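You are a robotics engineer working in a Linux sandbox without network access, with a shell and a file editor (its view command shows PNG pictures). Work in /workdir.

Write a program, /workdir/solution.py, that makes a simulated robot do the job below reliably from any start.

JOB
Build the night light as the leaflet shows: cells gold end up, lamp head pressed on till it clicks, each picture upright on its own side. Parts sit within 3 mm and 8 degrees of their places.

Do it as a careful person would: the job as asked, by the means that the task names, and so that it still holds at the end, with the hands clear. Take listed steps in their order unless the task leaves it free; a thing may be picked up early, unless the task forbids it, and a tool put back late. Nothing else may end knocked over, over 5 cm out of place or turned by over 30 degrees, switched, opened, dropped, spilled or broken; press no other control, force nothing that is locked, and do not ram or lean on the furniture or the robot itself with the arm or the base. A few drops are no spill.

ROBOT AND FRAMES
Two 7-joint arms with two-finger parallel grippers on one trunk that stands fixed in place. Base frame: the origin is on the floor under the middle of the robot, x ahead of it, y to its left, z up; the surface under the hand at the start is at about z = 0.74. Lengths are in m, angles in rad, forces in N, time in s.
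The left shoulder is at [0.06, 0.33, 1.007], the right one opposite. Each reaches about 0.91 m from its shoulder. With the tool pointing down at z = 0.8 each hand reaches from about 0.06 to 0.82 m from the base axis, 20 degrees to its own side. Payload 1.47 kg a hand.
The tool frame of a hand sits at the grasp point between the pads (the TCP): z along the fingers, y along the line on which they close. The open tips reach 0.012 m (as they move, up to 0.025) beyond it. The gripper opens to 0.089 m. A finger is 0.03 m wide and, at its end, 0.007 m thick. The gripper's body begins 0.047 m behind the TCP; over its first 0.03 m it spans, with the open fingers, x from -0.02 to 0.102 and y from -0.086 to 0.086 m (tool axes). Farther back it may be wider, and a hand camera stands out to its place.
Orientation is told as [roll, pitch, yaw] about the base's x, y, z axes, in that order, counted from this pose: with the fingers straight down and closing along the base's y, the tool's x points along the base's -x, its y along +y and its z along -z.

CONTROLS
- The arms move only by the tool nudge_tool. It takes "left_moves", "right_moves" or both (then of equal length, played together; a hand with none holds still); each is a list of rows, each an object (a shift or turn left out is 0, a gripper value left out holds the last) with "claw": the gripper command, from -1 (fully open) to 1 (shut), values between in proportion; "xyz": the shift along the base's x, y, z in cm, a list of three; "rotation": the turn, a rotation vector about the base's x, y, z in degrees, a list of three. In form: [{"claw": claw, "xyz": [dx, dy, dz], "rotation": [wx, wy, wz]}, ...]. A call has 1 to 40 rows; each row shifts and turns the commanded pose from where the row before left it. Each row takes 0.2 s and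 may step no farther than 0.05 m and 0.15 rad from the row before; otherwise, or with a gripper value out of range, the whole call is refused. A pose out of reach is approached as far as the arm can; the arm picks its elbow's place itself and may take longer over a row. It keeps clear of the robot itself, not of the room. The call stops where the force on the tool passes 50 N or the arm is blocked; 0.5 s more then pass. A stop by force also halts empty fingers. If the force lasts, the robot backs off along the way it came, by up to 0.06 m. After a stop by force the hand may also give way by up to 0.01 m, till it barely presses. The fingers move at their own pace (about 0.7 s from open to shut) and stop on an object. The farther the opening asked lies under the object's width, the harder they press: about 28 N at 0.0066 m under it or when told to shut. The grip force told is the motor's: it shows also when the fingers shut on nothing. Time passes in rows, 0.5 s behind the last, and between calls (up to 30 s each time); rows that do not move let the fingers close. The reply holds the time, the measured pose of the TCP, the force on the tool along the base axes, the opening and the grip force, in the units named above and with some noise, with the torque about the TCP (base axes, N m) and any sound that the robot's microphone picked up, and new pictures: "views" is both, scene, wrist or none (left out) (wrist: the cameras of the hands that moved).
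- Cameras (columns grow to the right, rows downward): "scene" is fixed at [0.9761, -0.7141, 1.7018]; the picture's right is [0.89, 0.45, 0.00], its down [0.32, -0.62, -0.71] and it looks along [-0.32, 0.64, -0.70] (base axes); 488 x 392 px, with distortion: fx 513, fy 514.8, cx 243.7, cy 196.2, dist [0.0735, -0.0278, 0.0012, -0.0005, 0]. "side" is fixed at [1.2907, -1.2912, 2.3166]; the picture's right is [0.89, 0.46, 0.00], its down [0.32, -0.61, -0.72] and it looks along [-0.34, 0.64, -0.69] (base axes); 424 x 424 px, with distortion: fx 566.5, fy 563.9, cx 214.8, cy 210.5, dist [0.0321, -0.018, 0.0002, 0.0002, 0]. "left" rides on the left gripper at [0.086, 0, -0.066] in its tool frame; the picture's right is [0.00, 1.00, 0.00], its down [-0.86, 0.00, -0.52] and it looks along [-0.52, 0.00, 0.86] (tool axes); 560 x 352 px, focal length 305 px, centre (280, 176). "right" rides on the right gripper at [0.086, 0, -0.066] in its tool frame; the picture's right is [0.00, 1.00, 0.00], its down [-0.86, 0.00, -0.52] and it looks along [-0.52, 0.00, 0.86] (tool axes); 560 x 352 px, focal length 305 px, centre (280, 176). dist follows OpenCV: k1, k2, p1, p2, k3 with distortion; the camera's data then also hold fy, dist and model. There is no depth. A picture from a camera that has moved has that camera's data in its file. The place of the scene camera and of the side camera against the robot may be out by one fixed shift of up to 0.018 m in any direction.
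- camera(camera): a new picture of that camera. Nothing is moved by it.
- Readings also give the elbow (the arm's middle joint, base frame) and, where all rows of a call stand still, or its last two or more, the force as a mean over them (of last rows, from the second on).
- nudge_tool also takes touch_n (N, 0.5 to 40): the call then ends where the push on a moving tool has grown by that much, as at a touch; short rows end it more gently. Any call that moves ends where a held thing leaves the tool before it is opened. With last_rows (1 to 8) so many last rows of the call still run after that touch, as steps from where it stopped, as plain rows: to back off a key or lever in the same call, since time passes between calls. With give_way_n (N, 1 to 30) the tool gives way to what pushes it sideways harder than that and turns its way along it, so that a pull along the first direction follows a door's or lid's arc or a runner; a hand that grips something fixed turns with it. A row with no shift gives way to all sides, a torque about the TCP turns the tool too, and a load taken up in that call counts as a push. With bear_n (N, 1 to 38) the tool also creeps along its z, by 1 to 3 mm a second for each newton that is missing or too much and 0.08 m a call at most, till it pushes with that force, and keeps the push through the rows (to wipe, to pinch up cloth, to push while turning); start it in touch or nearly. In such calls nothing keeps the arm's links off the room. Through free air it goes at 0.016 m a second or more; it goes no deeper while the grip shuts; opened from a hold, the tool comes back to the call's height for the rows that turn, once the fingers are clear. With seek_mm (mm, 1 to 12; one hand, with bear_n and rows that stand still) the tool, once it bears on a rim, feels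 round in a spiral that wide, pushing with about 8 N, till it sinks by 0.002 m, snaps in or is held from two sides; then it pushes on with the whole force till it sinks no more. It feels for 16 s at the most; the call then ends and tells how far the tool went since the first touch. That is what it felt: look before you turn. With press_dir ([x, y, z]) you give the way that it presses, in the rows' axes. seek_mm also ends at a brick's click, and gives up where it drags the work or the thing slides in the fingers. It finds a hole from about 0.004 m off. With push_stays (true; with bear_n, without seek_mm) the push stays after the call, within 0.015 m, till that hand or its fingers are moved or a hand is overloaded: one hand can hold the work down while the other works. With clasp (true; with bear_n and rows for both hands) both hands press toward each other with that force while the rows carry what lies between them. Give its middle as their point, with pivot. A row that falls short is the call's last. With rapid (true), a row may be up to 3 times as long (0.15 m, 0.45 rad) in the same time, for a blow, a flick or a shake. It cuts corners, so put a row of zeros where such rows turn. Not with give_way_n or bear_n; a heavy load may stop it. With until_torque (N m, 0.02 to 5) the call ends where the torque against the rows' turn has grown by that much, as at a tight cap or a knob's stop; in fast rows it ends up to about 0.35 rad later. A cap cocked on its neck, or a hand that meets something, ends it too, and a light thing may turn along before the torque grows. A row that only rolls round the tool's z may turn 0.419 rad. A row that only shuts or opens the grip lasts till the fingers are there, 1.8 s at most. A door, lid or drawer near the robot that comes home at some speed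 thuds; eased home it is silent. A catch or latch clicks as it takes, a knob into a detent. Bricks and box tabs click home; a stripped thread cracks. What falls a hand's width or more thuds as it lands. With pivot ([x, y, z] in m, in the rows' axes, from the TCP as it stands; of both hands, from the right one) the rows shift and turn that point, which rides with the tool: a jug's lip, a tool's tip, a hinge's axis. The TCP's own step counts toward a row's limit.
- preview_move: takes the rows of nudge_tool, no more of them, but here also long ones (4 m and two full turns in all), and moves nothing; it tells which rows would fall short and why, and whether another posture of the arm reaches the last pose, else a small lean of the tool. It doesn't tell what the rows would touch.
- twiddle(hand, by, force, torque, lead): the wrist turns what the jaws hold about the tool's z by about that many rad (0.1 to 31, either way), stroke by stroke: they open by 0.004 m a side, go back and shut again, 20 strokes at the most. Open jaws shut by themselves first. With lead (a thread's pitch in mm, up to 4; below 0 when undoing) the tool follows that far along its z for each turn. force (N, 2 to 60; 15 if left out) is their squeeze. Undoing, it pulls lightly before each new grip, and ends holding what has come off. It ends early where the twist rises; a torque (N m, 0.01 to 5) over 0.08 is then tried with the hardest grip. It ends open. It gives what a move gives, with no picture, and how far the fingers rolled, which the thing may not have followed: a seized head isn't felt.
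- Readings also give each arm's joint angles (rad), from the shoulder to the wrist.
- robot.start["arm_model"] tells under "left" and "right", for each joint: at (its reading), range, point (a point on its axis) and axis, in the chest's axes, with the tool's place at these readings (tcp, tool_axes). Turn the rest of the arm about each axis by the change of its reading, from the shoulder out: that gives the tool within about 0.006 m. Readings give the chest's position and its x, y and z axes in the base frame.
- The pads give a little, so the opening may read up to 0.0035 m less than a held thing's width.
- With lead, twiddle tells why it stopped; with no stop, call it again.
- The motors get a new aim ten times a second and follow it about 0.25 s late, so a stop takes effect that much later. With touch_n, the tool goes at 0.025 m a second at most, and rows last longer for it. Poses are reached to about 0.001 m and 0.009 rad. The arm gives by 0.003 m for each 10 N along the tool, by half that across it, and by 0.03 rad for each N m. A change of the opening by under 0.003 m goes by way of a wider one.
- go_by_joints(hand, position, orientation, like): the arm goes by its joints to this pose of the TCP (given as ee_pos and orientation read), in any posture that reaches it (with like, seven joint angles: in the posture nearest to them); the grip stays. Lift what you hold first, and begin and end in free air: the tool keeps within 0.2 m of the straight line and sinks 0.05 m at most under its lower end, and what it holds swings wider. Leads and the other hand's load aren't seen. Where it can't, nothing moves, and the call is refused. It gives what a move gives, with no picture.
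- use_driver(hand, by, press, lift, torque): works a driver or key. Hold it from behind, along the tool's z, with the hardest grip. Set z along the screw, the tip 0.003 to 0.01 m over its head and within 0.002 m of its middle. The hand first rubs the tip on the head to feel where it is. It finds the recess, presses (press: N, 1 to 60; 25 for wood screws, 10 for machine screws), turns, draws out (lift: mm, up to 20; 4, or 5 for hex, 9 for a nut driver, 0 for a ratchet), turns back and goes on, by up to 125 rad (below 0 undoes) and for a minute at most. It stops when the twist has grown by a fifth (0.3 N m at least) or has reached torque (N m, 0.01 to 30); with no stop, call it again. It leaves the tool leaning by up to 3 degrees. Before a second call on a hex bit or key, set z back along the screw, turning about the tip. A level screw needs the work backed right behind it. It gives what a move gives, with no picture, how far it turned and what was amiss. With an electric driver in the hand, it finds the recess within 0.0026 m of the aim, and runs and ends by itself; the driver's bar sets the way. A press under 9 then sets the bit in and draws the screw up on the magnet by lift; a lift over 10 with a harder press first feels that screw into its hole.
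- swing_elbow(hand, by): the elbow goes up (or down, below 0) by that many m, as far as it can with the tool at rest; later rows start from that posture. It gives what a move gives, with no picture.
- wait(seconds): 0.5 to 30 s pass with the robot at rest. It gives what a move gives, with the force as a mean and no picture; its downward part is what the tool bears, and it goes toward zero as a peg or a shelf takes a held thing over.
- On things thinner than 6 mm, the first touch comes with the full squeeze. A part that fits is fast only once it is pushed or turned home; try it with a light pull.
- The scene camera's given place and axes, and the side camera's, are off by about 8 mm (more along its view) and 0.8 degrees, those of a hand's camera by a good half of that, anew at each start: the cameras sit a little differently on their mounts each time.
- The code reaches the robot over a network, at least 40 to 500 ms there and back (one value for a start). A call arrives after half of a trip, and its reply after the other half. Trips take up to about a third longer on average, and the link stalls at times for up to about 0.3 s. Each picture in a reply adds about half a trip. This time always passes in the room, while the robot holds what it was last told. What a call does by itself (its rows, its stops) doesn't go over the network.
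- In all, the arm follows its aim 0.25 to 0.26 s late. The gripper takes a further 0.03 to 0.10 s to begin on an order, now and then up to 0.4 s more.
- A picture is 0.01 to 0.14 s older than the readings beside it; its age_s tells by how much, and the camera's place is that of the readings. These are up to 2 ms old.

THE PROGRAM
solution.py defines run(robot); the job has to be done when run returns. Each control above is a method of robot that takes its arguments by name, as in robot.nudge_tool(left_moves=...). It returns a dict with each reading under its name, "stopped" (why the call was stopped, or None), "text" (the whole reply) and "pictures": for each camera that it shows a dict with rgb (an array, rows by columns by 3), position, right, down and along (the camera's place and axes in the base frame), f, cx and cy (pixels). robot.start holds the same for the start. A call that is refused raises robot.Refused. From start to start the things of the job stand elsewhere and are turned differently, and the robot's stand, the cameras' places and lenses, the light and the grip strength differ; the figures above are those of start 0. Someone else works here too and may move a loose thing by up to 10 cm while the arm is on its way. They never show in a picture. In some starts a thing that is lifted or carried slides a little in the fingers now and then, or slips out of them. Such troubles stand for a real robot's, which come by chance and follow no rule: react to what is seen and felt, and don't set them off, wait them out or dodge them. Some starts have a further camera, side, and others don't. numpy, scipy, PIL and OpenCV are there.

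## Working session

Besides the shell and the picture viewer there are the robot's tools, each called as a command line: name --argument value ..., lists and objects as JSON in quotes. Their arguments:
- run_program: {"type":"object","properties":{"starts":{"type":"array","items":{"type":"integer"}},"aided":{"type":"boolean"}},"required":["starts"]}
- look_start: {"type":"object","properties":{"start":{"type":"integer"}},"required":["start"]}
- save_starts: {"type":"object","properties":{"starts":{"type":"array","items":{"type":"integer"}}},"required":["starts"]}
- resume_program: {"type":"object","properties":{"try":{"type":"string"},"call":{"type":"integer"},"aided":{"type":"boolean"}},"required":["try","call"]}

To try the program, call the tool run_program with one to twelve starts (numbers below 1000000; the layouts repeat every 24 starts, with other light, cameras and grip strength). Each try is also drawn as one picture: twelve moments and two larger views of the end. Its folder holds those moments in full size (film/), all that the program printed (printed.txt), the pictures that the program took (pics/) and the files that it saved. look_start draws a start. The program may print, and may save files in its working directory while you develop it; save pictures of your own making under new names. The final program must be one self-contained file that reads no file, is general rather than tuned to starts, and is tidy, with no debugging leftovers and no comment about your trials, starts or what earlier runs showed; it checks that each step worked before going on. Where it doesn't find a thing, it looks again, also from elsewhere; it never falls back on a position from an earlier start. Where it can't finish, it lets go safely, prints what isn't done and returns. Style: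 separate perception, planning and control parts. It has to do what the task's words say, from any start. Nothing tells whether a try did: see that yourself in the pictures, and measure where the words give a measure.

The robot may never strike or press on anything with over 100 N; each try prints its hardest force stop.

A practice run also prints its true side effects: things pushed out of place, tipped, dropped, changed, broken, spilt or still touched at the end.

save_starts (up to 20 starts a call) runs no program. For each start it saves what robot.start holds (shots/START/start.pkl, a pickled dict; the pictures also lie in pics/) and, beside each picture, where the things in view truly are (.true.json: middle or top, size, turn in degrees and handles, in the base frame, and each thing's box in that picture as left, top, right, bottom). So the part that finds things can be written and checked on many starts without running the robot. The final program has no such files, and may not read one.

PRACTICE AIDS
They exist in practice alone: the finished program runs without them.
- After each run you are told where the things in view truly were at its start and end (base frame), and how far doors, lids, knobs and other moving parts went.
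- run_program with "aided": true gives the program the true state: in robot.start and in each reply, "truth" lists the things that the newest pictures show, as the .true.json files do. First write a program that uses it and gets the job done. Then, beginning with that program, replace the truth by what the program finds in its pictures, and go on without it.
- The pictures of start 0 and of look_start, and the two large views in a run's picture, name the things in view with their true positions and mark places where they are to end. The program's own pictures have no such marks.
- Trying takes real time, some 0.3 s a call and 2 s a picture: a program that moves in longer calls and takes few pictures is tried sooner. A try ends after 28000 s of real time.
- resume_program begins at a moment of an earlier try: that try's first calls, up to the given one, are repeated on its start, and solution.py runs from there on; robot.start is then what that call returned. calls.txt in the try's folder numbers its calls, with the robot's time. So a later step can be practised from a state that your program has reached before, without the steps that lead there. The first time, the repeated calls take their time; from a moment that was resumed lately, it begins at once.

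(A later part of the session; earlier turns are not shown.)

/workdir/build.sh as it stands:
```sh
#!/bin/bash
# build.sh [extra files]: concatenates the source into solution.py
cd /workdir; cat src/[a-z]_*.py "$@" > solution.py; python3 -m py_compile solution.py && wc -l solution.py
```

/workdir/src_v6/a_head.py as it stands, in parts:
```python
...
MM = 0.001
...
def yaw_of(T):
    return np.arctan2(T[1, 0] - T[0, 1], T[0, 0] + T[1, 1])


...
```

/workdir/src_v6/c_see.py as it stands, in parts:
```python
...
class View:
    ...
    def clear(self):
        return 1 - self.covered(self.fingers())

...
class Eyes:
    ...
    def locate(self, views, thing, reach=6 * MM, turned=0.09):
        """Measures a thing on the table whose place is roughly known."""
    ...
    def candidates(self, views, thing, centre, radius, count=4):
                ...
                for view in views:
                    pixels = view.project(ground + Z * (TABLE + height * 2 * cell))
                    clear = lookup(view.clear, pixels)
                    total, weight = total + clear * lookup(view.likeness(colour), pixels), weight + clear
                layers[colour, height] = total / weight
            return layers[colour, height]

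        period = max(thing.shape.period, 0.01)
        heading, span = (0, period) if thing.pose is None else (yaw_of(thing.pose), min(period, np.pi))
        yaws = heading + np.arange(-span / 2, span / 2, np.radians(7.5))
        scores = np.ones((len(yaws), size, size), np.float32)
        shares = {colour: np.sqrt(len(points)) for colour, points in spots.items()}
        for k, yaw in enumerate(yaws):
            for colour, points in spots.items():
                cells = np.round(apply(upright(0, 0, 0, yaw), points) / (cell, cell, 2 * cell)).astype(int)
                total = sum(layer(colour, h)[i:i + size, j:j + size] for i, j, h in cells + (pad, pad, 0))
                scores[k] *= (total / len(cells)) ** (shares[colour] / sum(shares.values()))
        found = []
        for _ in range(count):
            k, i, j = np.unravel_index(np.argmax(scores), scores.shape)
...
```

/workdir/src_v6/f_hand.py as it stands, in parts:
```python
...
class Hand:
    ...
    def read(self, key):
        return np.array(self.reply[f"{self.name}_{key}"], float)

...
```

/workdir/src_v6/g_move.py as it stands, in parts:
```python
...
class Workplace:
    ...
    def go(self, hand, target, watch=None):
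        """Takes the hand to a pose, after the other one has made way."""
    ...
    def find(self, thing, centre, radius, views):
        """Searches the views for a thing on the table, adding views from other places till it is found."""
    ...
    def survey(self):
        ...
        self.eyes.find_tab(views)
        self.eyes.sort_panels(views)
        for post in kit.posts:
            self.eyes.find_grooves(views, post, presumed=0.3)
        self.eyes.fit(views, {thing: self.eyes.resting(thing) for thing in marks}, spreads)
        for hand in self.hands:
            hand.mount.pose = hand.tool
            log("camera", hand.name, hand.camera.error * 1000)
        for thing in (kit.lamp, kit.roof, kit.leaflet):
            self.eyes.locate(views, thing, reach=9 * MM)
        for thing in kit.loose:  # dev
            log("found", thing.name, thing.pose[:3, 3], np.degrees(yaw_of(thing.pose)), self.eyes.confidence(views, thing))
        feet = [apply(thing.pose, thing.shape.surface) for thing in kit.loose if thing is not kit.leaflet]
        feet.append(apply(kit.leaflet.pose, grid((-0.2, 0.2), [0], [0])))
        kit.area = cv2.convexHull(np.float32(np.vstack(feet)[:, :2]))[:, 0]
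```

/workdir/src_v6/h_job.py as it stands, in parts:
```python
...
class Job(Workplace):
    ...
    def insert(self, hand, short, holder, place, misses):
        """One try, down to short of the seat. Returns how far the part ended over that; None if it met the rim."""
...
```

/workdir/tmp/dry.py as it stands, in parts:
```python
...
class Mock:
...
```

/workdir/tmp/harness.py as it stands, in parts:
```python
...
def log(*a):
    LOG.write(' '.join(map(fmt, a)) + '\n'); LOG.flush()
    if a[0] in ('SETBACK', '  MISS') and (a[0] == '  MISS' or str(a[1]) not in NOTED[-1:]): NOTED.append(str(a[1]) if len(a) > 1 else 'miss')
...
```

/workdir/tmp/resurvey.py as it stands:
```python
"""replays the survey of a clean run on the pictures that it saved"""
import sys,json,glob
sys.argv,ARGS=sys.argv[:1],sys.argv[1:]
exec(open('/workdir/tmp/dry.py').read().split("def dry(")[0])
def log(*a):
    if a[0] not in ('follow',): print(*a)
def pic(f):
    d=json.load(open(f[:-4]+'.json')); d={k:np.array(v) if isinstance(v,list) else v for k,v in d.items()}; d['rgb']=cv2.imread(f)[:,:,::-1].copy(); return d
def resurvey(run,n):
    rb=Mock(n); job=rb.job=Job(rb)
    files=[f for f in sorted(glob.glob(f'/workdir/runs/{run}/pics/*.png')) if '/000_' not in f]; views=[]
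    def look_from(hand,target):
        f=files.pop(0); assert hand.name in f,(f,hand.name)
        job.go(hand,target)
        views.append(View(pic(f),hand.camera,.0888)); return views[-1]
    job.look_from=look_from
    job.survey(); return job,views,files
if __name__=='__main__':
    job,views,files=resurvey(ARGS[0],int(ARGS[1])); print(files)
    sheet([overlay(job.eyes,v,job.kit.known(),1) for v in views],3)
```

View /workdir/tmp/m.png

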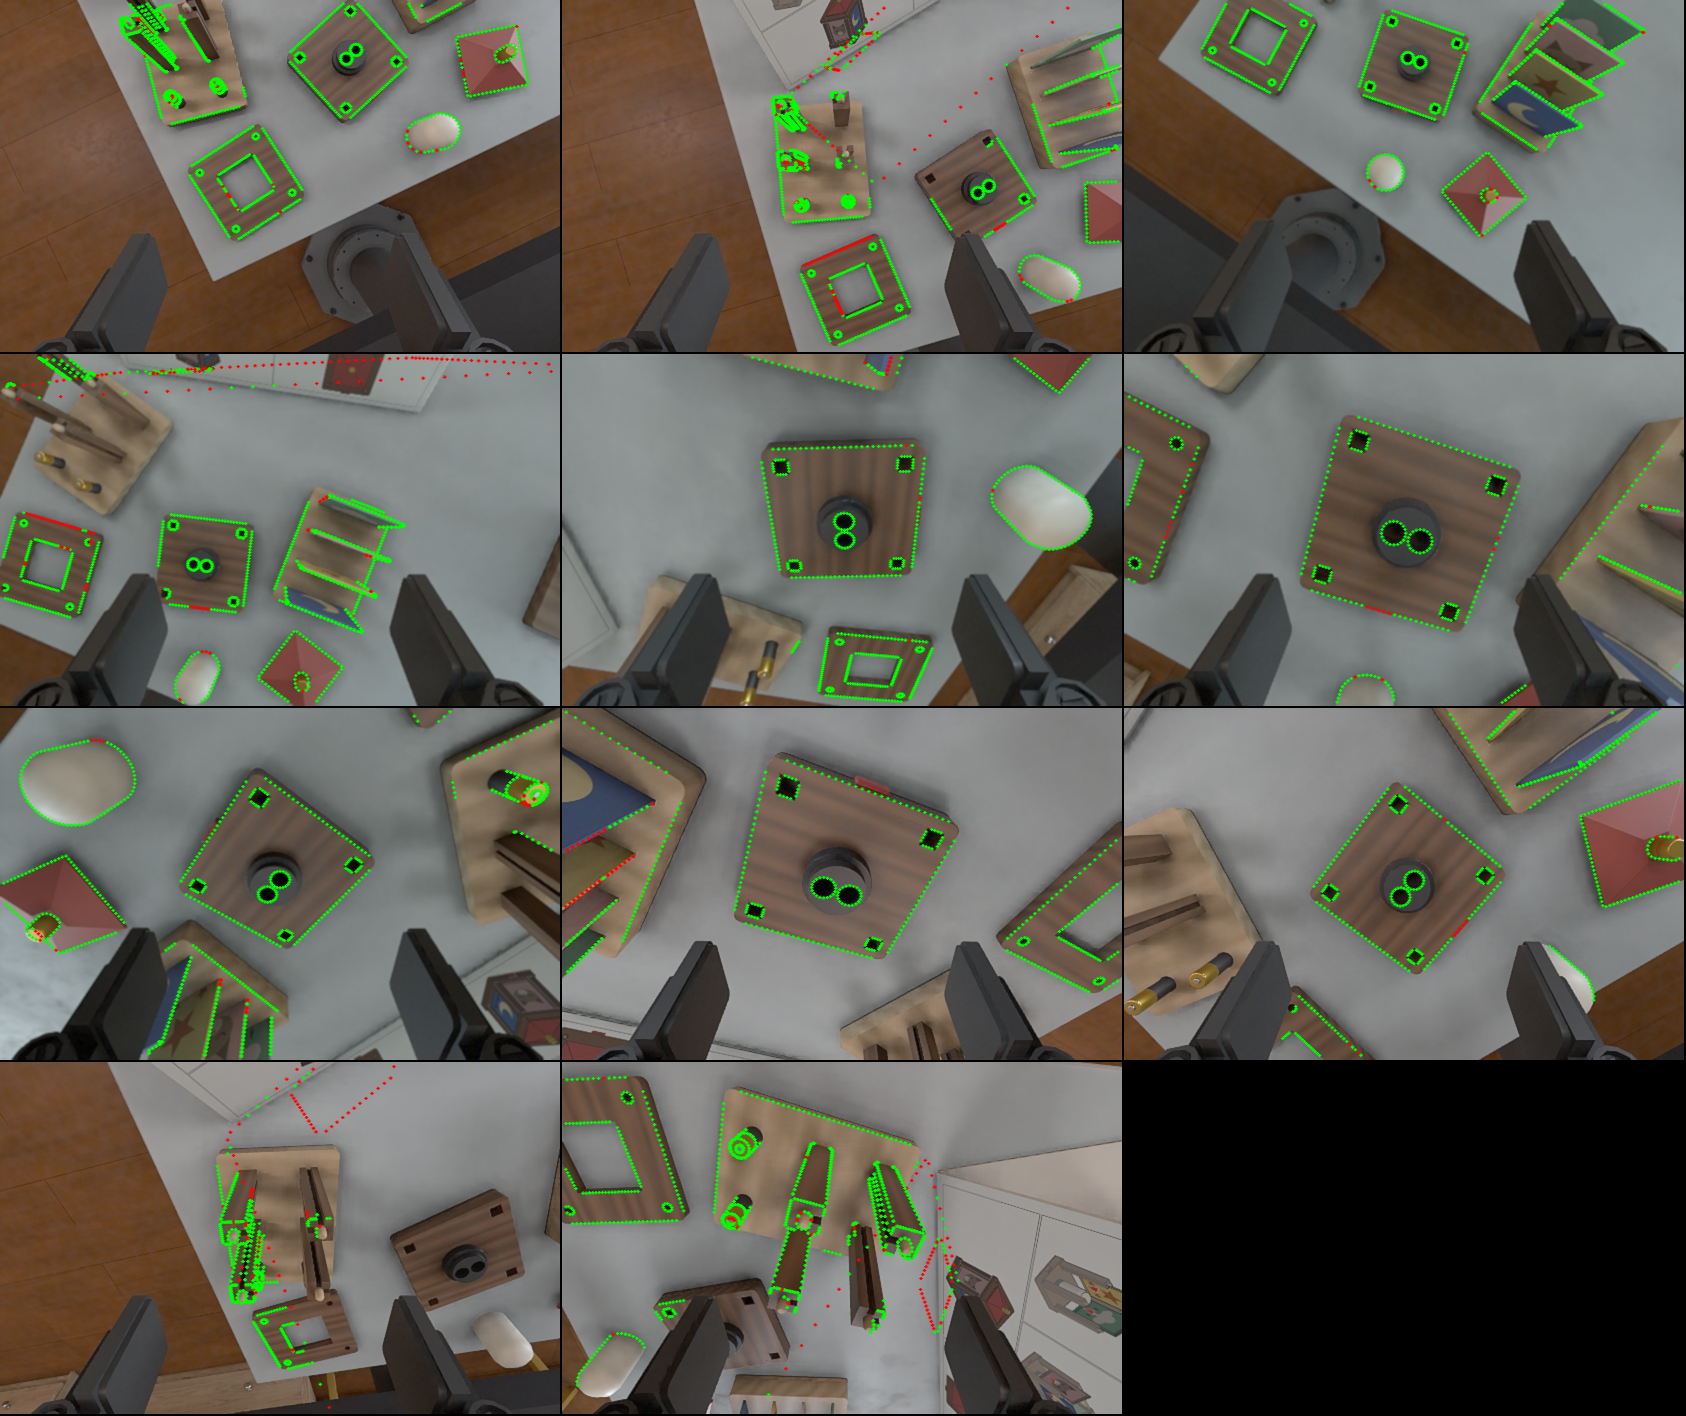

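```bash
cd /workdir; sed -n 296,425p src/c_see.py
```

```text
            local, (nx, ny) = np.float32(apply(inverse(frame), points[thin])), np.float32(normals[thin].T)
            moved = local @ turns.transpose(0, 2, 1) + np.float32(trials[:, None, :3])
            xx, xy, yy = np.moveaxis(lookup(view.slopes(blur), view.project(apply(frame, moved))), -1, 0)
            across = np.maximum(xx * nx * nx + 2 * xy * nx * ny + yy * ny * ny, 0)
            slope = np.sqrt(across) * across / (xx + yy + 1e-9)
            score += (slope / (slope + 0.04)).sum(1) * (len(points) / max(len(local), 1))
        best = trials[np.argmax(score - caution * (norm(trials[:, :3]) / MM + np.degrees(norm(trials[:, 3:]))))]
        thing.pose = frame @ pose(best[:3], turn(best[3:])) @ inverse(frame) @ thing.pose

    def fit(self, views, priors, cameras=None, reaches=(3, 2, 1.5, 1.5), sightings=None):
        """Least-squares fit of things' poses (and cameras' errors) to the edges in the views.

        priors: for each thing its likeliest pose, a frame, and six spreads of shift and turn in that frame.
        cameras: for each camera to be calibrated its nine spreads.
        sightings: for pairs of a view and a thing, a pose in the camera's frame to fit to instead of the picture.
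        """
        cameras = cameras or {}
        spread = np.maximum(np.concatenate([p[2] for p in priors.values()] + list(cameras.values())), 1e-7)
        first = dict(zip(cameras, range(6 * len(priors), len(spread), 9)))
        for reach in reaches:
            state = []
            for thing, (likeliest, frame, _) in priors.items():
                D = inverse(frame) @ thing.pose @ inverse(likeliest) @ frame
                state += [D[:3, 3], turn_vector(D[:3, :3])]
            state = np.concatenate(state + [camera.error for camera in cameras])
            rows, shifts, trust = [np.zeros((0, len(spread)))], [[]], [[]]
            for view, (k, (thing, (_, frame, _))) in itertools.product(views, enumerate(priors.items())):
                if sightings is not None and (view, thing) not in sightings:
                    continue
                eye, (points, normals) = view.pose, self.edges(view, thing)
                if sightings is None:
                    shift, strength = self.measure(view, points, normals, reach)
                else:
                    sighted = view.project(apply(eye @ sightings[view, thing] @ inverse(thing.pose), points))
                    shift, strength = ((sighted - view.project(points)) * normals).sum(1), np.ones(len(points))
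                local = apply(inverse(eye), points)
                pull = np.c_[normals, -(normals * local[:, :2]).sum(1) / local[:, 2]] * view.focal / local[:, 2:]
                room = pull @ eye[:3, :3].T
                own = room @ frame[:3, :3]
                row = np.zeros((len(points), len(spread)))
                levers = apply(inverse(frame), points) - state[6 * k:6 * k + 3]
                row[:, 6 * k:6 * k + 6] = np.c_[own, np.cross(levers, own)]
                if view.camera in first:
                    row[:, first[view.camera]:first[view.camera] + 9] = -np.c_[pull, np.cross(local, pull), room]
                rows.append(row * spread)
                shifts.append(shift)
                trust.append(np.clip(strength / 0.08 - 0.25, 0, 1))
            rows, shifts, trust = np.vstack(rows), np.concatenate(shifts), np.concatenate(trust)
            step = np.zeros(len(spread))
            for width in (0.5, 0.3, 0.22, 0.22):
                weight = trust / (1 + ((shifts - rows @ step) / (width * reach)) ** 2) / 0.8 ** 2
                step = np.linalg.solve(rows.T @ (rows * weight[:, None]) + np.eye(len(step)),
                                       rows.T @ (weight * shifts) - state / spread)
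            state = state + step * spread
            for k, (thing, (likeliest, frame, _)) in enumerate(priors.items()):
                change = state[6 * k:6 * k + 6]
                thing.pose = frame @ pose(change[:3], turn(change[3:])) @ inverse(frame) @ likeliest
            for camera, k in first.items():
                camera.error = state[k:k + 9]

    @staticmethod
    def resting(thing):
        """The prior of a thing that rests on the table."""
        turnable = thing.shape.period or lean_of(thing.pose) > 0.1
        return thing.pose, pose(thing.middle), np.array([0.01, 0.01, 0, 0, 0, 0.1 if turnable else 0])

    def locate(self, views, thing, reach=6 * MM, turned=0.09):
        """Measures a thing on the table whose place is roughly known."""
        for shift, angle, blur in ((reach, turned, 1.6), (reach / 3, turned / 3, 0.8)):
            shifts = np.linspace(-shift, shift, 9)
            _, frame, spread = self.resting(thing)
            angles = np.linspace(-angle, angle, 7) if spread[5] else [0]
            self.scan(views, thing, frame, [shifts, shifts, [0], [0], [0], angles], blur)
        self.fit(views, {thing: self.resting(thing)})

    def refit(self, views, thing, enough=IN_PLACE):
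        """Measures a thing that should not have moved. Returns its support, or None if too little of it is in sight."""
        before = thing.pose
        self.fit(views, {thing: self.resting(thing)}, reaches=(4, 3, 2, 1.5))
        support, count = self.support(views, thing)
        if support < enough and count > 30:
            thing.pose = before
            self.locate(views, thing)
            support, count = self.support(views, thing)
        log("follow", thing.name, (thing.pose - before)[:3, 3] * 1000, np.degrees(wrap(yaw_of(thing.pose) - yaw_of(before))), support, count)
        if support < enough or count <= 30:
            thing.pose = before
        return support if count > 30 else None

    def sighting(self, view, thing):
        """The thing's pose in the camera's frame, by this view alone; None if that does not show it well."""
        before, eye = thing.pose, view.pose
        sight = unit(before[:3, 3] - eye[:3, 3])
        side = unit(np.cross(eye[:3, 1], sight))
        frame = pose(before[:3, 3], np.c_[side, np.cross(sight, side), sight])
        for reach, count, angles, blur in ((18 * MM, 19, [0], 1.6), (3 * MM, 7, (-0.02, 0, 0.02), 0.8)):
            shifts = np.linspace(-reach, reach, count)
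            self.scan([view], thing, frame, [shifts, shifts, 1.5 * shifts[::2], [0], [0], angles], blur)
        self.fit([view], {thing: (thing.pose, frame, np.array([0.003, 0.003, 0.005, 0.02, 0.02, 0.02]))})
        support, count = self.support([view], thing, slack=1.1)
        seen, thing.pose = inverse(eye) @ thing.pose, before
        return seen if support > 0.6 and count > 60 else None

    def calibrate(self, views, things, spreads):
        """Fits the cameras' errors and the things' poses together. Returns the support in the worst view."""
        pairs = [(view, thing) for view in views for thing in things if len(self.edges(view, thing)[0]) > 60]
        sightings = {pair: seen for pair in pairs if (seen := self.sighting(*pair)) is not None}
        for options in ({"reaches": (40, 20, 10, 6), "sightings": sightings}, {}):
            self.fit(views, {thing: self.resting(thing) for thing in things}, spreads, **options)
        for camera in spreads:
            camera.calibrated = True
        return min(max(self.support([view], thing)[0] for other, thing in pairs if other is view) for view, _ in pairs)

    def in_hand(self, view, part, pads):
        """Measures how a held part sits between the pads, and returns the support for that.

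        It mostly slides along its own z. That it has rolled on a round knob, or swung between the pads,
        counts only if it explains the picture clearly better.
        """
        before, across = part.pose, pads[:3, 1]
        along = before[:3, 2] if abs(across @ before[:3, 2]) < 0.7 else pads[:3, 2]
        along = unit(along - across * (across @ along))
        frame = pose(pads[:3, 3], np.c_[np.cross(across, along), across, along])
        slides, stay, best = np.arange(-18, 12, 0.5) * MM, [0], (-1, before)
        sliding = [stay, stay, slides, stay, stay, stay], (0.0004, 0.0003, 0.001, 0.003, 0.002, 0.005), 0
        rolling = ([stay, stay, slides[::2], stay, stay, np.arange(-0.5, 0.51, 0.02)],
                   (0.0006, 0.0004, 0.001, 0.005, 0.005, 0.02), 0.05)
        swinging = ([np.arange(-6, 6.1) * MM, stay, slides[::2], stay, np.arange(-0.2, 0.21, 0.0125), stay],
                    (0.001, 0.0005, 0.001, 0.02, 0.02, 0.01), 0.12)
        for spans, spread, handicap in (sliding, rolling, swinging) if part.kind == "roof" else (sliding, swinging):
```

```bash
cd /workdir; grep -h -E "^(search|found) leaflet" runs/01[3-9]_*/log.txt | awk '{printf "%s %s | ", $1, ($1=="search"?$3:$NF)}' | fold -w 200; echo
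python3 - <<'EOF'
import sys; sys.path.insert(0,'/workdir/tmp')
import re,glob,numpy as np
for f in sorted(glob.glob('/workdir/runs/01[3-9]_*/log.txt')):
    for l in open(f):
        if l.startswith('found leaflet'):
            v=[float(x) for x in re.findall(r'-?\d+\.\d*(?:e-?\d+)?|-?\d+',l)]
            print('%.0f'%((v[3]+90-np.degrees(np.arctan2(v[1],v[0]))+180)%360-180),end=' ')
EOF
```

```text
search 0.9257 | found 0.8601 | search 0.8809 | found 0.8644 | search 0.8905 | found 0.9218 | search 0.9394 | found 0.8482 | search 0.8601 | found 0.8375 | search 0.9354 | found 0.8825 | search 0.8289 
| found 0.8819 | search 0.9104 | found 0.8314 | search 0.9037 | found 0.8724 | search 0.9176 | found 0.8134 | search 0.8582 | found 0.8366 | search 0.8973 | found 0.8706 | search 0.8647 | found 0.8399
 | search 0.7873 | found 0.7891 | search 0.8076 | found 0.8797 | search 0.8636 | found 0.8835 | search 0.8908 | found 0.82 | search 0.9116 | found 0.858 | search 0.858 | found 0.8614 | search 0.8851 |
 found 0.8725 | search 0.8987 | found 0.8731 | search 0.8353 | found 0.8695 | search 0.7974 | found 0.8586 | search 0.8159 | found 0.7145 | search 0.8828 | found 0.7852 | search 0.9121 | found 0.874 |
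 search 0.8711 | found 0.8741 | search 0.8766 | found 0.8645 | search 0.8803 | found 0.8783 | search 0.8431 | found 0.8604 | search 0.8234 | found 0.6985 | search 0.8878 | found 0.8302 | search 0.8575
 | found 0.8807 | search 0.8922 | found 0.8507 | search 0.9724 | found 0.8854 | search 0.9638 | found 0.8842 | search 0.9242 | found 0.8486 | search 0.8612 | found 0.8103 | search 0.8711 | found 0.846
7 | search 0.8854 | found 0.8394 | search 0.9106 | found 0.787 | search 0.9182 | found 0.8804 | search 0.8295 | found 0.8302 | search 0.8239 | found 0.8214 | search 0.8102 | found 0.749 | search 0.879
9 | found 0.8582 | search 0.8767 | found 0.873 | search 0.9066 | found 0.7614 | search 0.8325 | found 0.8581 | search 0.8417 | found 0.7823 | search 0.8983 | found 0.923 | search 0.8526 | found 0.8381
 | 
46 30 26 -3 -0 21 20 46 28 46 21 37 35 21 28 -14 45 33 17 31 30 16 36 15 45 33 17 31 29 16 15 46 30 25 -3 0 21 20 46 28 46 21 37 35 21 28 -14 45 33 17 31 29 
```

```bash
cd /workdir; python3 - <<'EOF'
import re
p='src/c_see.py'; s=open(p).read()
s=s.replace("""        heading, span = (0, period) if thing.pose is None else (yaw_of(thing.pose), min(period, np.pi))
""","""        heading, span = (0, period) if thing.pose is None else (yaw_of(thing.pose), min(period, np.pi))
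        if thing is self.kit.leaflet:   # it faces its reader
            heading, span = np.arctan2(-centre[0], centre[1]), np.pi
""")
open(p,'w').write(s)
p='src/g_move.py'; s=open(p).read()
s=s.replace("""        for thing in (kit.lamp, kit.roof, kit.leaflet):
            self.eyes.locate(views, thing, reach=9 * MM)
""","""        for thing in (kit.lamp, kit.roof):
            self.eyes.locate(views, thing, reach=9 * MM)
        self.find(kit.leaflet, middle, 0.45, views)
""")
open(p,'w').write(s)
p='tmp/resurvey.py'; s=open(p).read()
s=s.replace("rb=Mock(n); job","rb=Mock(n); rb.start['pictures']['scene']=pic(f'/workdir/runs/{run}/pics/000_scene.png'); job")
s=s.replace("        job.go(hand,target)\n","        job.go(hand,target)\n")
open(p,'w').write(s)
EOF
python3 tmp/resurvey.py 020_start151 151 | grep -E "leaflet|grooves"
cat > tmp/t40.py <<'EOF'
import sys
A=sys.argv[1:]
exec(open('/workdir/tmp/resurvey.py').read().split("if __name__")[0])
L=[]
def log(*a):
    if a[0]=='search': L.append('%s %.2f'%(a[1][:4],a[2]))
    if a[0]=='found' and a[1]=='leaflet': L.append(str(a[2:]))
for run in A:
    L.clear(); n=int(run.split('start')[1]); t0=time.time()
    try: resurvey(run,n%24)
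    except Exception as e: L.append(repr(e)[:80])
    print(run,'%.0fs'%(time.time()-t0),*L,flush=True)
EOF
nproc; ls runs | grep ^020 | xargs -P4 -n3 python3 tmp/t40.py
```

```text
search leaflet 0.8627397508040672 [0.801 0.005 0.74 ]
2
020_start155 32s base 0.79 post 0.78 pane 0.81 top  0.82 roof 0.87 lamp 0.80 leaf 0.83 leaf 0.87 (array([0.831, 0.023, 0.74 ]), np.float64(-91.45930396698232), 0.8698754394381295)
020_start152 33s base 0.95 post 0.85 pane 0.95 top  0.98 roof 0.97 lamp 0.95 leaf 0.94 leaf 0.84 (array([0.784, 0.063, 0.74 ]), np.float64(-39.632323406589045), 0.8397088419831344)
020_start158 36s base 0.85 post 0.80 pane 0.76 top  0.93 roof 0.95 lamp 0.86 leaf 0.88 leaf 0.88 (array([0.775, 0.197, 0.74 ]), np.float64(-56.18447164743999), 0.8766420369447224)
020_start149 42s base 0.77 post 0.77 pane 0.69 top  0.78 roof 0.95 lamp 0.81 leaf 0.84 leaf 0.84 (array([0.676, 0.24 , 0.74 ]), np.float64(-54.065958439293716), 0.843287745609128)
020_start156 35s base 0.81 post 0.79 pane 0.81 top  0.82 roof 0.89 lamp 0.80 leaf 0.85 leaf 0.90 (array([0.779, 0.027, 0.74 ]), np.float64(-87.92204239691465), 0.8999936297582287)
020_start153 40s base 0.91 post 0.85 pane 0.87 top  0.92 roof 0.97 lamp 0.90 leaf 0.90 leaf 0.90 (array([0.735, 0.148, 0.74 ]), np.float64(-48.188370613845706), 0.9032350902347562)
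020_start159 40s base 0.83 post 0.78 pane 0.73 top  0.85 roof 0.93 lamp 0.79 leaf 0.83 leaf 0.85 (array([0.807, 0.044, 0.74 ]), np.float64(-40.4618155649742), 0.8452957544562402)
020_start150 34s base 0.95 post 0.88 pane 0.76 top  0.96 roof 0.95 lamp 0.88 leaf 0.92 leaf 0.83 (array([0.693, 0.192, 0.74 ]), np.float64(-38.931068728891255), 0.833713804786777)
020_start151 12s base 0.82 post 0.77 pane 0.74 top  0.91 roof 0.85 lamp 0.86 leaf 0.86 AssertionError(('/workdir/runs/020_start151/pics/048_right.png', 'left'))
020_start157 31s base 0.83 post 0.82 pane 0.80 top  0.98 roof 0.89 lamp 0.80 leaf 0.89 leaf 0.81 (array([0.458, 0.652, 0.74 ]), np.float64(-14.025525283364734), 0.8086325751762368)
020_start154 28s base 0.84 post 0.80 pane 0.78 top  0.89 roof 0.91 lamp 0.86 leaf 0.92 leaf 0.83 (array([0.655, 0.228, 0.74 ]), np.float64(-45.45488719303417), 0.8332145567589949)
020_start160 27s base 0.83 post 0.79 pane 0.83 top  0.89 roof 0.96 lamp 0.81 leaf 0.86 leaf 0.91 (array([0.756, 0.146, 0.74 ]), np.float64(-51.10369801305321), 0.9060239732984426)Traceback (most recent call last):
  File "/workdir/tmp/resurvey.py", line 19, in <module>
    job,views,files=resurvey(ARGS[0],int(ARGS[1])); print(files)
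                    ~~~~~~~~^^^^^^^^^^^^^^^^^^^^^^
  File "/workdir/tmp/resurvey.py", line 17, in resurvey
    job.survey(); return job,views,files
    ~~~~~~~~~~^^
  File "/workdir/src/g_move.py", line 189, in survey
    views += self.look_around(self.nearest_hand(tray_middle), tray_middle)
             ~~~~~~~~~~~~~~~~^^^^^^^^^^^^^^^^^^^^^^^^^^^^^^^^^^^^^^^^^^^^^
  File "/workdir/src/g_move.py", line 86, in look_around
    views.append(self.look_from(hand, target))
                 ~~~~~~~~~~~~~~^^^^^^^^^^^^^^
  File "/workdir/tmp/resurvey.py", line 13, in look_from
    f=files.pop(0); assert hand.name in f,(f,hand.name)
                           ^^^^^^^^^^^^^^
AssertionError: ('/workdir/runs/020_start151/pics/048_right.png', 'left')
```

```bash
cd /workdir; ./build.sh tmp/harness.py tmp/stress3.py; df -h . | tail -1
```

```text
2497 solution.py
/dev/vda        252G  3.8G   78G   5% /
```

run_program --starts '[161,162,163,164,165,166,167,168]'

```text
start 161: the program ran to its end; ended at 1670 s after 708 calls; force stops 0; side effects: none; picture: runs/023_start161/film.png
truly, at the start (base frame, m): night light base middle [0.64, 0.009, 0.759], turned -98.0 degrees; battery cell middle [0.463, 0.138, 0.77], turned -45.0 degrees; battery cell middle [0.506, 0.096, 0.77], turned -45.0 degrees; grooved post middle [0.502, 0.177, 0.812], turned -45.0 degrees; grooved post middle [0.544, 0.135, 0.812], turned -45.0 degrees; grooved post middle [0.541, 0.216, 0.812], turned -135.0 degrees; grooved post middle [0.583, 0.173, 0.812], turned 45.0 degrees; cat panel middle [0.763, -0.111, 0.8], turned -46.0 degrees; moon panel middle [0.706, -0.166, 0.8], turned -46.0 degrees; cloud panel middle [0.792, -0.083, 0.8], turned -46.0 degrees; star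 panel middle [0.735, -0.139, 0.8], turned -46.0 degrees; top frame middle [0.397, 0.032, 0.745], turned 51.0 degrees; lantern roof middle [0.674, -0.281, 0.764], turned -100.0 degrees; lamp head middle [0.495, -0.088, 0.771], turned 59.0 degrees; post holder middle [0.523, 0.155, 0.749], turned -45.0 degrees; night light leaflet middle [0.792, 0.216, 0.873], turned -34.0 degrees
truly, at the end (base frame, m): night light base middle [0.64, 0.011, 0.759], turned -99.0 degrees; battery cell middle [0.644, 0.02, 0.784], turned 139.0 degrees; battery cell middle [0.642, 0.002, 0.784], turned -9.0 degrees; grooved post middle [0.604, 0.065, 0.813], turned -98.0 degrees; grooved post middle [0.59, -0.028, 0.813], turned -8.0 degrees; grooved post middle [0.696, 0.051, 0.813], turned 171.0 degrees; grooved post middle [0.682, -0.042, 0.813], turned 80.0 degrees; cat panel middle [0.597, 0.018, 0.814], turned 81.0 degrees; moon panel middle [0.636, -0.035, 0.814], turned -8.0 degrees; cloud panel middle [0.689, 0.005, 0.814], turned 82.0 degrees; star panel middle [0.65, 0.057, 0.814], turned -9.0 degrees; top frame middle [0.645, 0.01, 0.875], turned -9.0 degrees; lantern roof middle [0.643, 0.011, 0.896], turned -98.0 degrees; lamp head middle [0.643, 0.011, 0.802], turned 119.0 degrees
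The night light is built.
DROP lamp look; dropped; the lamp was not found; the right arm fell short: stopped (right hand): the held thing left the tool; the commanded pose is now the measured one; DROP post look; dropped; miss; miss; miss; DROP panel look; dropped; miss; DROP panel swing; dropped

start 162: the program ran to its end; ended at 1410 s after 630 calls; force stops 0; side effects: none; picture: runs/023_start162/film.png
truly, at the start (base frame, m): night light base middle [0.593, 0.012, 0.759], turned -51.0 degrees; battery cell middle [0.484, 0.178, 0.77], turned -42.0 degrees; battery cell middle [0.529, 0.138, 0.77], turned -42.0 degrees; grooved post middle [0.521, 0.219, 0.812], turned -42.0 degrees; grooved post middle [0.566, 0.179, 0.812], turned -42.0 degrees; grooved post middle [0.558, 0.26, 0.812], turned -132.0 degrees; grooved post middle [0.603, 0.22, 0.812], turned 48.0 degrees; cat panel middle [0.765, -0.064, 0.8], turned -58.0 degrees; moon panel middle [0.697, -0.106, 0.8], turned -58.0 degrees; cloud panel middle [0.799, -0.043, 0.8], turned -58.0 degrees; star panel middle [0.731, -0.085, 0.8], turned -58.0 degrees; top frame middle [0.423, 0.079, 0.745], turned -49.0 degrees; lantern roof middle [0.687, -0.252, 0.764], turned -41.0 degrees; lamp head middle [0.53, -0.11, 0.771], turned 6.0 degrees; panel holder middle [0.748, -0.075, 0.755], turned -58.0 degrees; post holder middle [0.544, 0.197, 0.749], turned -42.0 degrees
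truly, at the end (base frame, m): night light base middle [0.592, 0.013, 0.759], turned -51.0 degrees; battery cell middle [0.589, 0.022, 0.784], turned -171.0 degrees; battery cell middle [0.6, 0.008, 0.784], turned 84.0 degrees; grooved post middle [0.601, 0.082, 0.813], turned -141.0 degrees; grooved post middle [0.588, -0.051, 0.813], turned 40.0 degrees; grooved post middle [0.528, 0.022, 0.813], turned -50.0 degrees; grooved post middle [0.66, 0.009, 0.813], turned 129.0 degrees; cat panel middle [0.558, -0.014, 0.814], turned -51.0 degrees; moon panel middle [0.624, -0.021, 0.814], turned 39.0 degrees; cloud panel middle [0.631, 0.044, 0.814], turned -51.0 degrees; star panel middle [0.565, 0.053, 0.814], turned -141.0 degrees; top frame middle [0.595, 0.014, 0.875], turned -51.0 degrees; lantern roof middle [0.594, 0.015, 0.896], turned -51.0 degrees; lamp head middle [0.594, 0.015, 0.802], turned 15.0 degrees; post holder middle [0.501, 0.213, 0.749], turned 157.0 degrees
The night light is built.
DROP post look; dropped; miss; miss; miss; DROP post look; dropped; the post's grooves face the wrong way; DROP panel look; dropped; the cat panel keeps moving; DROP frame rise; dropped; the top frame slipped out of the fingers; the left arm fell short: stopped (left hand): the held thing left the tool; the commanded pose is now the measured one

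start 163: the program ran to its end; ended at 697 s after 387 calls; force stops 0; side effects: none; picture: runs/023_start163/film.png
truly, at the start (base frame, m): night light base middle [0.606, -0.087, 0.759], turned -70.0 degrees; battery cell middle [0.497, 0.096, 0.77], turned -54.0 degrees; battery cell middle [0.533, 0.048, 0.77], turned -54.0 degrees; grooved post middle [0.541, 0.129, 0.812], turned -54.0 degrees; grooved post middle [0.577, 0.08, 0.812], turned -54.0 degrees; grooved post middle [0.585, 0.161, 0.812], turned -144.0 degrees; grooved post middle [0.621, 0.113, 0.812], turned 36.0 degrees; cat panel middle [0.82, -0.16, 0.8], turned -55.0 degrees; moon panel middle [0.754, -0.205, 0.8], turned -55.0 degrees; cloud panel middle [0.852, -0.137, 0.8], turned -55.0 degrees; star panel middle [0.787, -0.182, 0.8], turned -55.0 degrees; top frame middle [0.413, 0.007, 0.745], turned -42.0 degrees; lantern roof middle [0.671, -0.296, 0.764], turned 106.0 degrees; lamp head middle [0.554, -0.238, 0.771], turned -10.0 degrees; post holder middle [0.559, 0.103, 0.749], turned -54.0 degrees
truly, at the end (base frame, m): night light base middle [0.606, -0.087, 0.759], turned -70.0 degrees; battery cell middle [0.606, -0.077, 0.784], turned 170.0 degrees; battery cell middle [0.611, -0.093, 0.784], turned 156.0 degrees; grooved post middle [0.669, -0.113, 0.813], turned 110.0 degrees; grooved post middle [0.548, -0.057, 0.813], turned -70.0 degrees; grooved post middle [0.637, -0.025, 0.813], turned -160.0 degrees; grooved post middle [0.58, -0.146, 0.813], turned 20.0 degrees; cat panel middle [0.564, -0.101, 0.814], turned -70.0 degrees; moon panel middle [0.625, -0.129, 0.814], turned -160.0 degrees; cloud panel middle [0.652, -0.069, 0.814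], turned -70.0 degrees; star panel middle [0.593, -0.041, 0.814], turned 20.0 degrees; top frame middle [0.608, -0.087, 0.875], turned -70.0 degrees; lantern roof middle [0.608, -0.086, 0.896], turned 110.0 degrees; lamp head middle [0.608, -0.085, 0.802], turned -2.0 degrees
The night light is built.
DROP cell rise; dropped; miss; DROP lamp swing; dropped; DROP panel rise; dropped

start 164: the program ran to its end; ended at 762 s after 402 calls; force stops 0; side effects: none; picture: runs/023_start164/film.png
truly, at the start (base frame, m): night light base middle [0.643, -0.019, 0.759], turned -69.0 degrees; battery cell middle [0.502, 0.11, 0.77], turned -33.0 degrees; battery cell middle [0.553, 0.078, 0.77], turned -33.0 degrees; grooved post middle [0.532, 0.157, 0.812], turned -33.0 degrees; grooved post middle [0.583, 0.124, 0.812], turned -33.0 degrees; grooved post middle [0.562, 0.203, 0.812], turned -123.0 degrees; grooved post middle [0.612, 0.17, 0.812], turned 57.0 degrees; cat panel middle [0.799, -0.122, 0.8], turned -60.0 degrees; moon panel middle [0.73, -0.163, 0.8], turned -60.0 degrees; cloud panel middle [0.834, -0.102, 0.8], turned -60.0 degrees; star panel middle [0.765, -0.142, 0.8], turned -60.0 degrees; top frame middle [0.429, 0.008, 0.745], turned -127.0 degrees; lantern roof middle [0.665, -0.294, 0.764], turned 38.0 degrees; lamp head middle [0.569, -0.153, 0.771], turned -59.0 degrees; post holder middle [0.558, 0.139, 0.749], turned -33.0 degrees; panel holder middle [0.782, -0.133, 0.755], turned -60.0 degrees
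truly, at the end (base frame, m): night light base middle [0.643, -0.019, 0.759], turned -68.0 degrees; battery cell middle [0.643, -0.009, 0.784], turned 171.0 degrees; battery cell middle [0.649, -0.025, 0.784], turned -38.0 degrees; grooved post middle [0.619, -0.077, 0.813], turned 22.0 degrees; grooved post middle [0.584, 0.01, 0.813], turned -68.0 degrees; grooved post middle [0.672, 0.044, 0.813], turned -157.0 degrees; grooved post middle [0.706, -0.043, 0.813], turned 111.0 degrees; cat panel middle [0.601, -0.033, 0.814], turned -68.0 degrees; moon panel middle [0.662, -0.06, 0.814], turned 21.0 degrees; cloud panel middle [0.689, 0.001, 0.814], turned -69.0 degrees; star panel middle [0.628, 0.027, 0.814], turned 22.0 degrees; top frame middle [0.644, -0.016, 0.875], turned -158.0 degrees; lantern roof middle [0.645, -0.017, 0.896], turned 22.0 degrees; lamp head middle [0.645, -0.017, 0.802], turned -59.0 degrees
The night light is built.
DROP lamp rise; dropped; miss; DROP panel look; dropped; DROP panel rise; dropped; miss; DROP roof rise; dropped

start 165: the program ran to its end; ended at 1053 s after 541 calls; force stops 0; side effects: none; picture: runs/023_start165/film.png
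truly, at the start (base frame, m): night light base middle [0.599, -0.09, 0.759], turned -50.0 degrees; battery cell middle [0.488, 0.116, 0.77], turned -47.0 degrees; battery cell middle [0.529, 0.072, 0.77], turned -47.0 degrees; grooved post middle [0.529, 0.154, 0.812], turned -47.0 degrees; grooved post middle [0.569, 0.11, 0.812], turned -47.0 degrees; grooved post middle [0.569, 0.191, 0.812], turned -137.0 degrees; grooved post middle [0.61, 0.147, 0.812], turned 43.0 degrees; cat panel middle [0.79, -0.107, 0.8], turned -51.0 degrees; moon panel middle [0.728, -0.157, 0.8], turned -51.0 degrees; cloud panel middle [0.821, -0.082, 0.8], turned -51.0 degrees; star panel middle [0.759, -0.132, 0.8], turned -51.0 degrees; top frame middle [0.407, -0.002, 0.745], turned -50.0 degrees; lantern roof middle [0.729, -0.309, 0.764], turned 136.0 degrees; lamp head middle [0.628, -0.23, 0.771], turned 109.0 degrees; post holder middle [0.549, 0.13, 0.749], turned -47.0 degrees; panel holder middle [0.774, -0.121, 0.755], turned -51.0 degrees
truly, at the end (base frame, m): night light base middle [0.599, -0.09, 0.759], turned -50.0 degrees; battery cell middle [0.595, -0.081, 0.784], turned -170.0 degrees; battery cell middle [0.606, -0.094, 0.784], turned 148.0 degrees; grooved post middle [0.667, -0.093, 0.813], turned 130.0 degrees; grooved post middle [0.535, -0.082, 0.813], turned -50.0 degrees; grooved post middle [0.606, -0.021, 0.813], turned -140.0 degrees; grooved post middle [0.595, -0.154, 0.813], turned 42.0 degrees; cat panel middle [0.565, -0.118, 0.814], turned -50.0 degrees; moon panel middle [0.632, -0.123, 0.814], turned 40.0 degrees; cloud panel middle [0.637, -0.058, 0.814], turned -50.0 degrees; star panel middle [0.571, -0.052, 0.814], turned -140.0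 degrees; top frame middle [0.601, -0.089, 0.875], turned -50.0 degrees; lantern roof middle [0.601, -0.089, 0.896], turned 130.0 degrees; lamp head middle [0.601, -0.088, 0.802], turned 118.0 degrees
The night light is built.
DROP cell rise; dropped; DROP lamp rise; dropped; DROP post swing; dropped; DROP post swing; dropped; DROP panel rise; dropped; the fingers missed the star panel

start 166: the program ran to its end; ended at 915 s after 489 calls; force stops 0; side effects: none; picture: runs/023_start166/film.png
truly, at the start (base frame, m): night light base middle [0.572, 0.021, 0.759], turned -76.0 degrees; battery cell middle [0.435, 0.204, 0.77], turned -46.0 degrees; battery cell middle [0.476, 0.161, 0.77], turned -46.0 degrees; grooved post middle [0.474, 0.243, 0.812], turned -46.0 degrees; grooved post middle [0.516, 0.199, 0.812], turned -46.0 degrees; grooved post middle [0.514, 0.281, 0.812], turned -136.0 degrees; grooved post middle [0.556, 0.238, 0.812], turned 44.0 degrees; cat panel middle [0.764, -0.094, 0.8], turned -68.0 degrees; moon panel middle [0.69, -0.124, 0.8], turned -68.0 degrees; cloud panel middle [0.801, -0.079, 0.8], turned -68.0 degrees; star panel middle [0.727, -0.109, 0.8], turned -68.0 degrees; top frame middle [0.347, 0.094, 0.745], turned 27.0 degrees; lantern roof middle [0.617, -0.24, 0.764], turned 71.0 degrees; lamp head middle [0.418, -0.058, 0.771], turned -73.0 degrees; post holder middle [0.495, 0.22, 0.749], turned -46.0 degrees
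truly, at the end (base frame, m): night light base middle [0.57, 0.022, 0.759], turned -75.0 degrees; battery cell middle [0.57, 0.032, 0.784], turned 45.0 degrees; battery cell middle [0.575, 0.016, 0.784], turned 45.0 degrees; grooved post middle [0.515, 0.057, 0.813], turned -74.0 degrees; grooved post middle [0.539, -0.034, 0.813], turned 15.0 degrees; grooved post middle [0.607, 0.081, 0.813], turned -166.0 degrees; grooved post middle [0.63, -0.01, 0.813], turned 103.0 degrees; cat panel middle [0.528, 0.012, 0.814], turned -75.0 degrees; moon panel middle [0.585, -0.021, 0.814], turned 15.0 degrees; cloud panel middle [0.618, 0.035, 0.814], turned -75.0 degrees; star panel middle [0.562, 0.069, 0.814], turned 15.0 degrees; top frame middle [0.575, 0.023, 0.875], turned 15.0 degrees; lantern roof middle [0.573, 0.024, 0.896], turned 105.0 degrees; lamp head middle [0.573, 0.023, 0.802], turned -52.0 degrees; post holder middle [0.495, 0.22, 0.749], turned -46.0 degrees
The night light is built.
DROP lamp rise; dropped; DROP post swing; dropped; miss; miss; DROP panel swing; dropped

start 167: the program ran to its end; ended at 1444 s after 636 calls; force stops 0; side effects: none; picture: runs/023_start167/film.png
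truly, at the start (base frame, m): night light base middle [0.637, -0.015, 0.759], turned -94.0 degrees; battery cell middle [0.675, 0.235, 0.77], turned -102.0 degrees; battery cell middle [0.663, 0.177, 0.77], turned -102.0 degrees; grooved post middle [0.729, 0.224, 0.812], turned -102.0 degrees; grooved post middle [0.716, 0.165, 0.812], turned -102.0 degrees; grooved post middle [0.783, 0.213, 0.812], turned 168.0 degrees; grooved post middle [0.77, 0.154, 0.812], turned -12.0 degrees; cat panel middle [0.725, -0.177, 0.8], turned -101.0 degrees; moon panel middle [0.647, -0.162, 0.8], turned -101.0 degrees; cloud panel middle [0.765, -0.185, 0.8], turned -101.0 degrees; star panel middle [0.686, -0.169, 0.8], turned -101.0 degrees; top frame middle [0.542, 0.177, 0.745], turned -92.0 degrees; lantern roof middle [0.521, -0.195, 0.764], turned 128.0 degrees; lamp head middle [0.501, -0.055, 0.771], turned -117.0 degrees; panel holder middle [0.705, -0.174, 0.755], turned -101.0 degrees
truly, at the end (base frame, m): night light base middle [0.637, -0.014, 0.759], turned -94.0 degrees; battery cell middle [0.64, -0.006, 0.784], turned 176.0 degrees; battery cell middle [0.639, -0.023, 0.784], turned -46.0 degrees; grooved post middle [0.596, 0.036, 0.813], turned -94.0 degrees; grooved post middle [0.69, 0.03, 0.813], turned 176.0 degrees; grooved post middle [0.684, -0.063, 0.813], turned 85.0 degrees; grooved post middle [0.589, -0.058, 0.813], turned -3.0 degrees; cat panel middle [0.593, -0.01, 0.814], turned -94.0 degrees; moon panel middle [0.636, -0.06, 0.814], turned 176.0 degrees; cloud panel middle [0.687, -0.016, 0.814], turned -94.0 degrees; star panel middle [0.643, 0.034, 0.814], turned 176.0 degrees; top frame middle [0.639, -0.015, 0.875], turned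 -94.0 degrees; lantern roof middle [0.639, -0.015, 0.896], turned 176.0 degrees; lamp head middle [0.639, -0.014, 0.802], turned -106.0 degrees
The night light is built.
DROP cell rise; dropped; miss; miss; miss; DROP panel look; dropped; DROP panel swing; dropped; DROP frame look; dropped

start 168: the program ran to its end; ended at 593 s after 312 calls; force stops 0; side effects: none; picture: runs/023_start168/film.png
truly, at the start (base frame, m): night light base middle [0.587, 0.015, 0.759], turned -21.0 degrees; battery cell middle [0.443, 0.188, 0.77], turned -42.0 degrees; battery cell middle [0.488, 0.148, 0.77], turned -42.0 degrees; grooved post middle [0.479, 0.229, 0.812], turned -42.0 degrees; grooved post middle [0.524, 0.189, 0.812], turned -42.0 degrees; grooved post middle [0.516, 0.27, 0.812], turned -132.0 degrees; grooved post middle [0.561, 0.231, 0.812], turned 48.0 degrees; cat panel middle [0.766, -0.031, 0.8], turned -50.0 degrees; moon panel middle [0.704, -0.082, 0.8], turned -50.0 degrees; cloud panel middle [0.796, -0.005, 0.8], turned -50.0 degrees; star panel middle [0.735, -0.056, 0.8], turned -50.0 degrees; top frame middle [0.363, 0.071, 0.745], turned -65.0 degrees; lantern roof middle [0.633, -0.222, 0.764], turned -111.0 degrees; lamp head middle [0.499, -0.129, 0.771], turned 116.0 degrees; post holder middle [0.502, 0.208, 0.749], turned -42.0 degrees; panel holder middle [0.75, -0.045, 0.755], turned -50.0 degrees
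truly, at the end (base frame, m): night light base middle [0.586, 0.014, 0.759], turned -21.0 degrees; battery cell middle [0.578, 0.02, 0.784], turned 84.0 degrees; battery cell middle [0.594, 0.015, 0.784], turned 99.0 degrees; grooved post middle [0.56, 0.079, 0.813], turned -111.0 degrees; grooved post middle [0.525, -0.01, 0.813], turned -21.0 degrees; grooved post middle [0.647, 0.045, 0.813], turned 159.0 degrees; grooved post middle [0.613, -0.043, 0.813], turned 68.0 degrees; cat panel middle [0.569, -0.026, 0.814], turned -21.0 degrees; moon panel middle [0.63, 0.001, 0.814], turned 69.0 degrees; cloud panel middle [0.604, 0.061, 0.814], turned -21.0 degrees; star panel middle [0.542, 0.035, 0.814], turned -112.0 degrees; top frame middle [0.587, 0.017, 0.875], turned -21.0 degrees; lantern roof middle [0.586, 0.019, 0.896], turned -111.0 degrees; lamp head middle [0.586, 0.017, 0.802], turned 125.0 degrees
The night light is built.
miss; miss; miss
```

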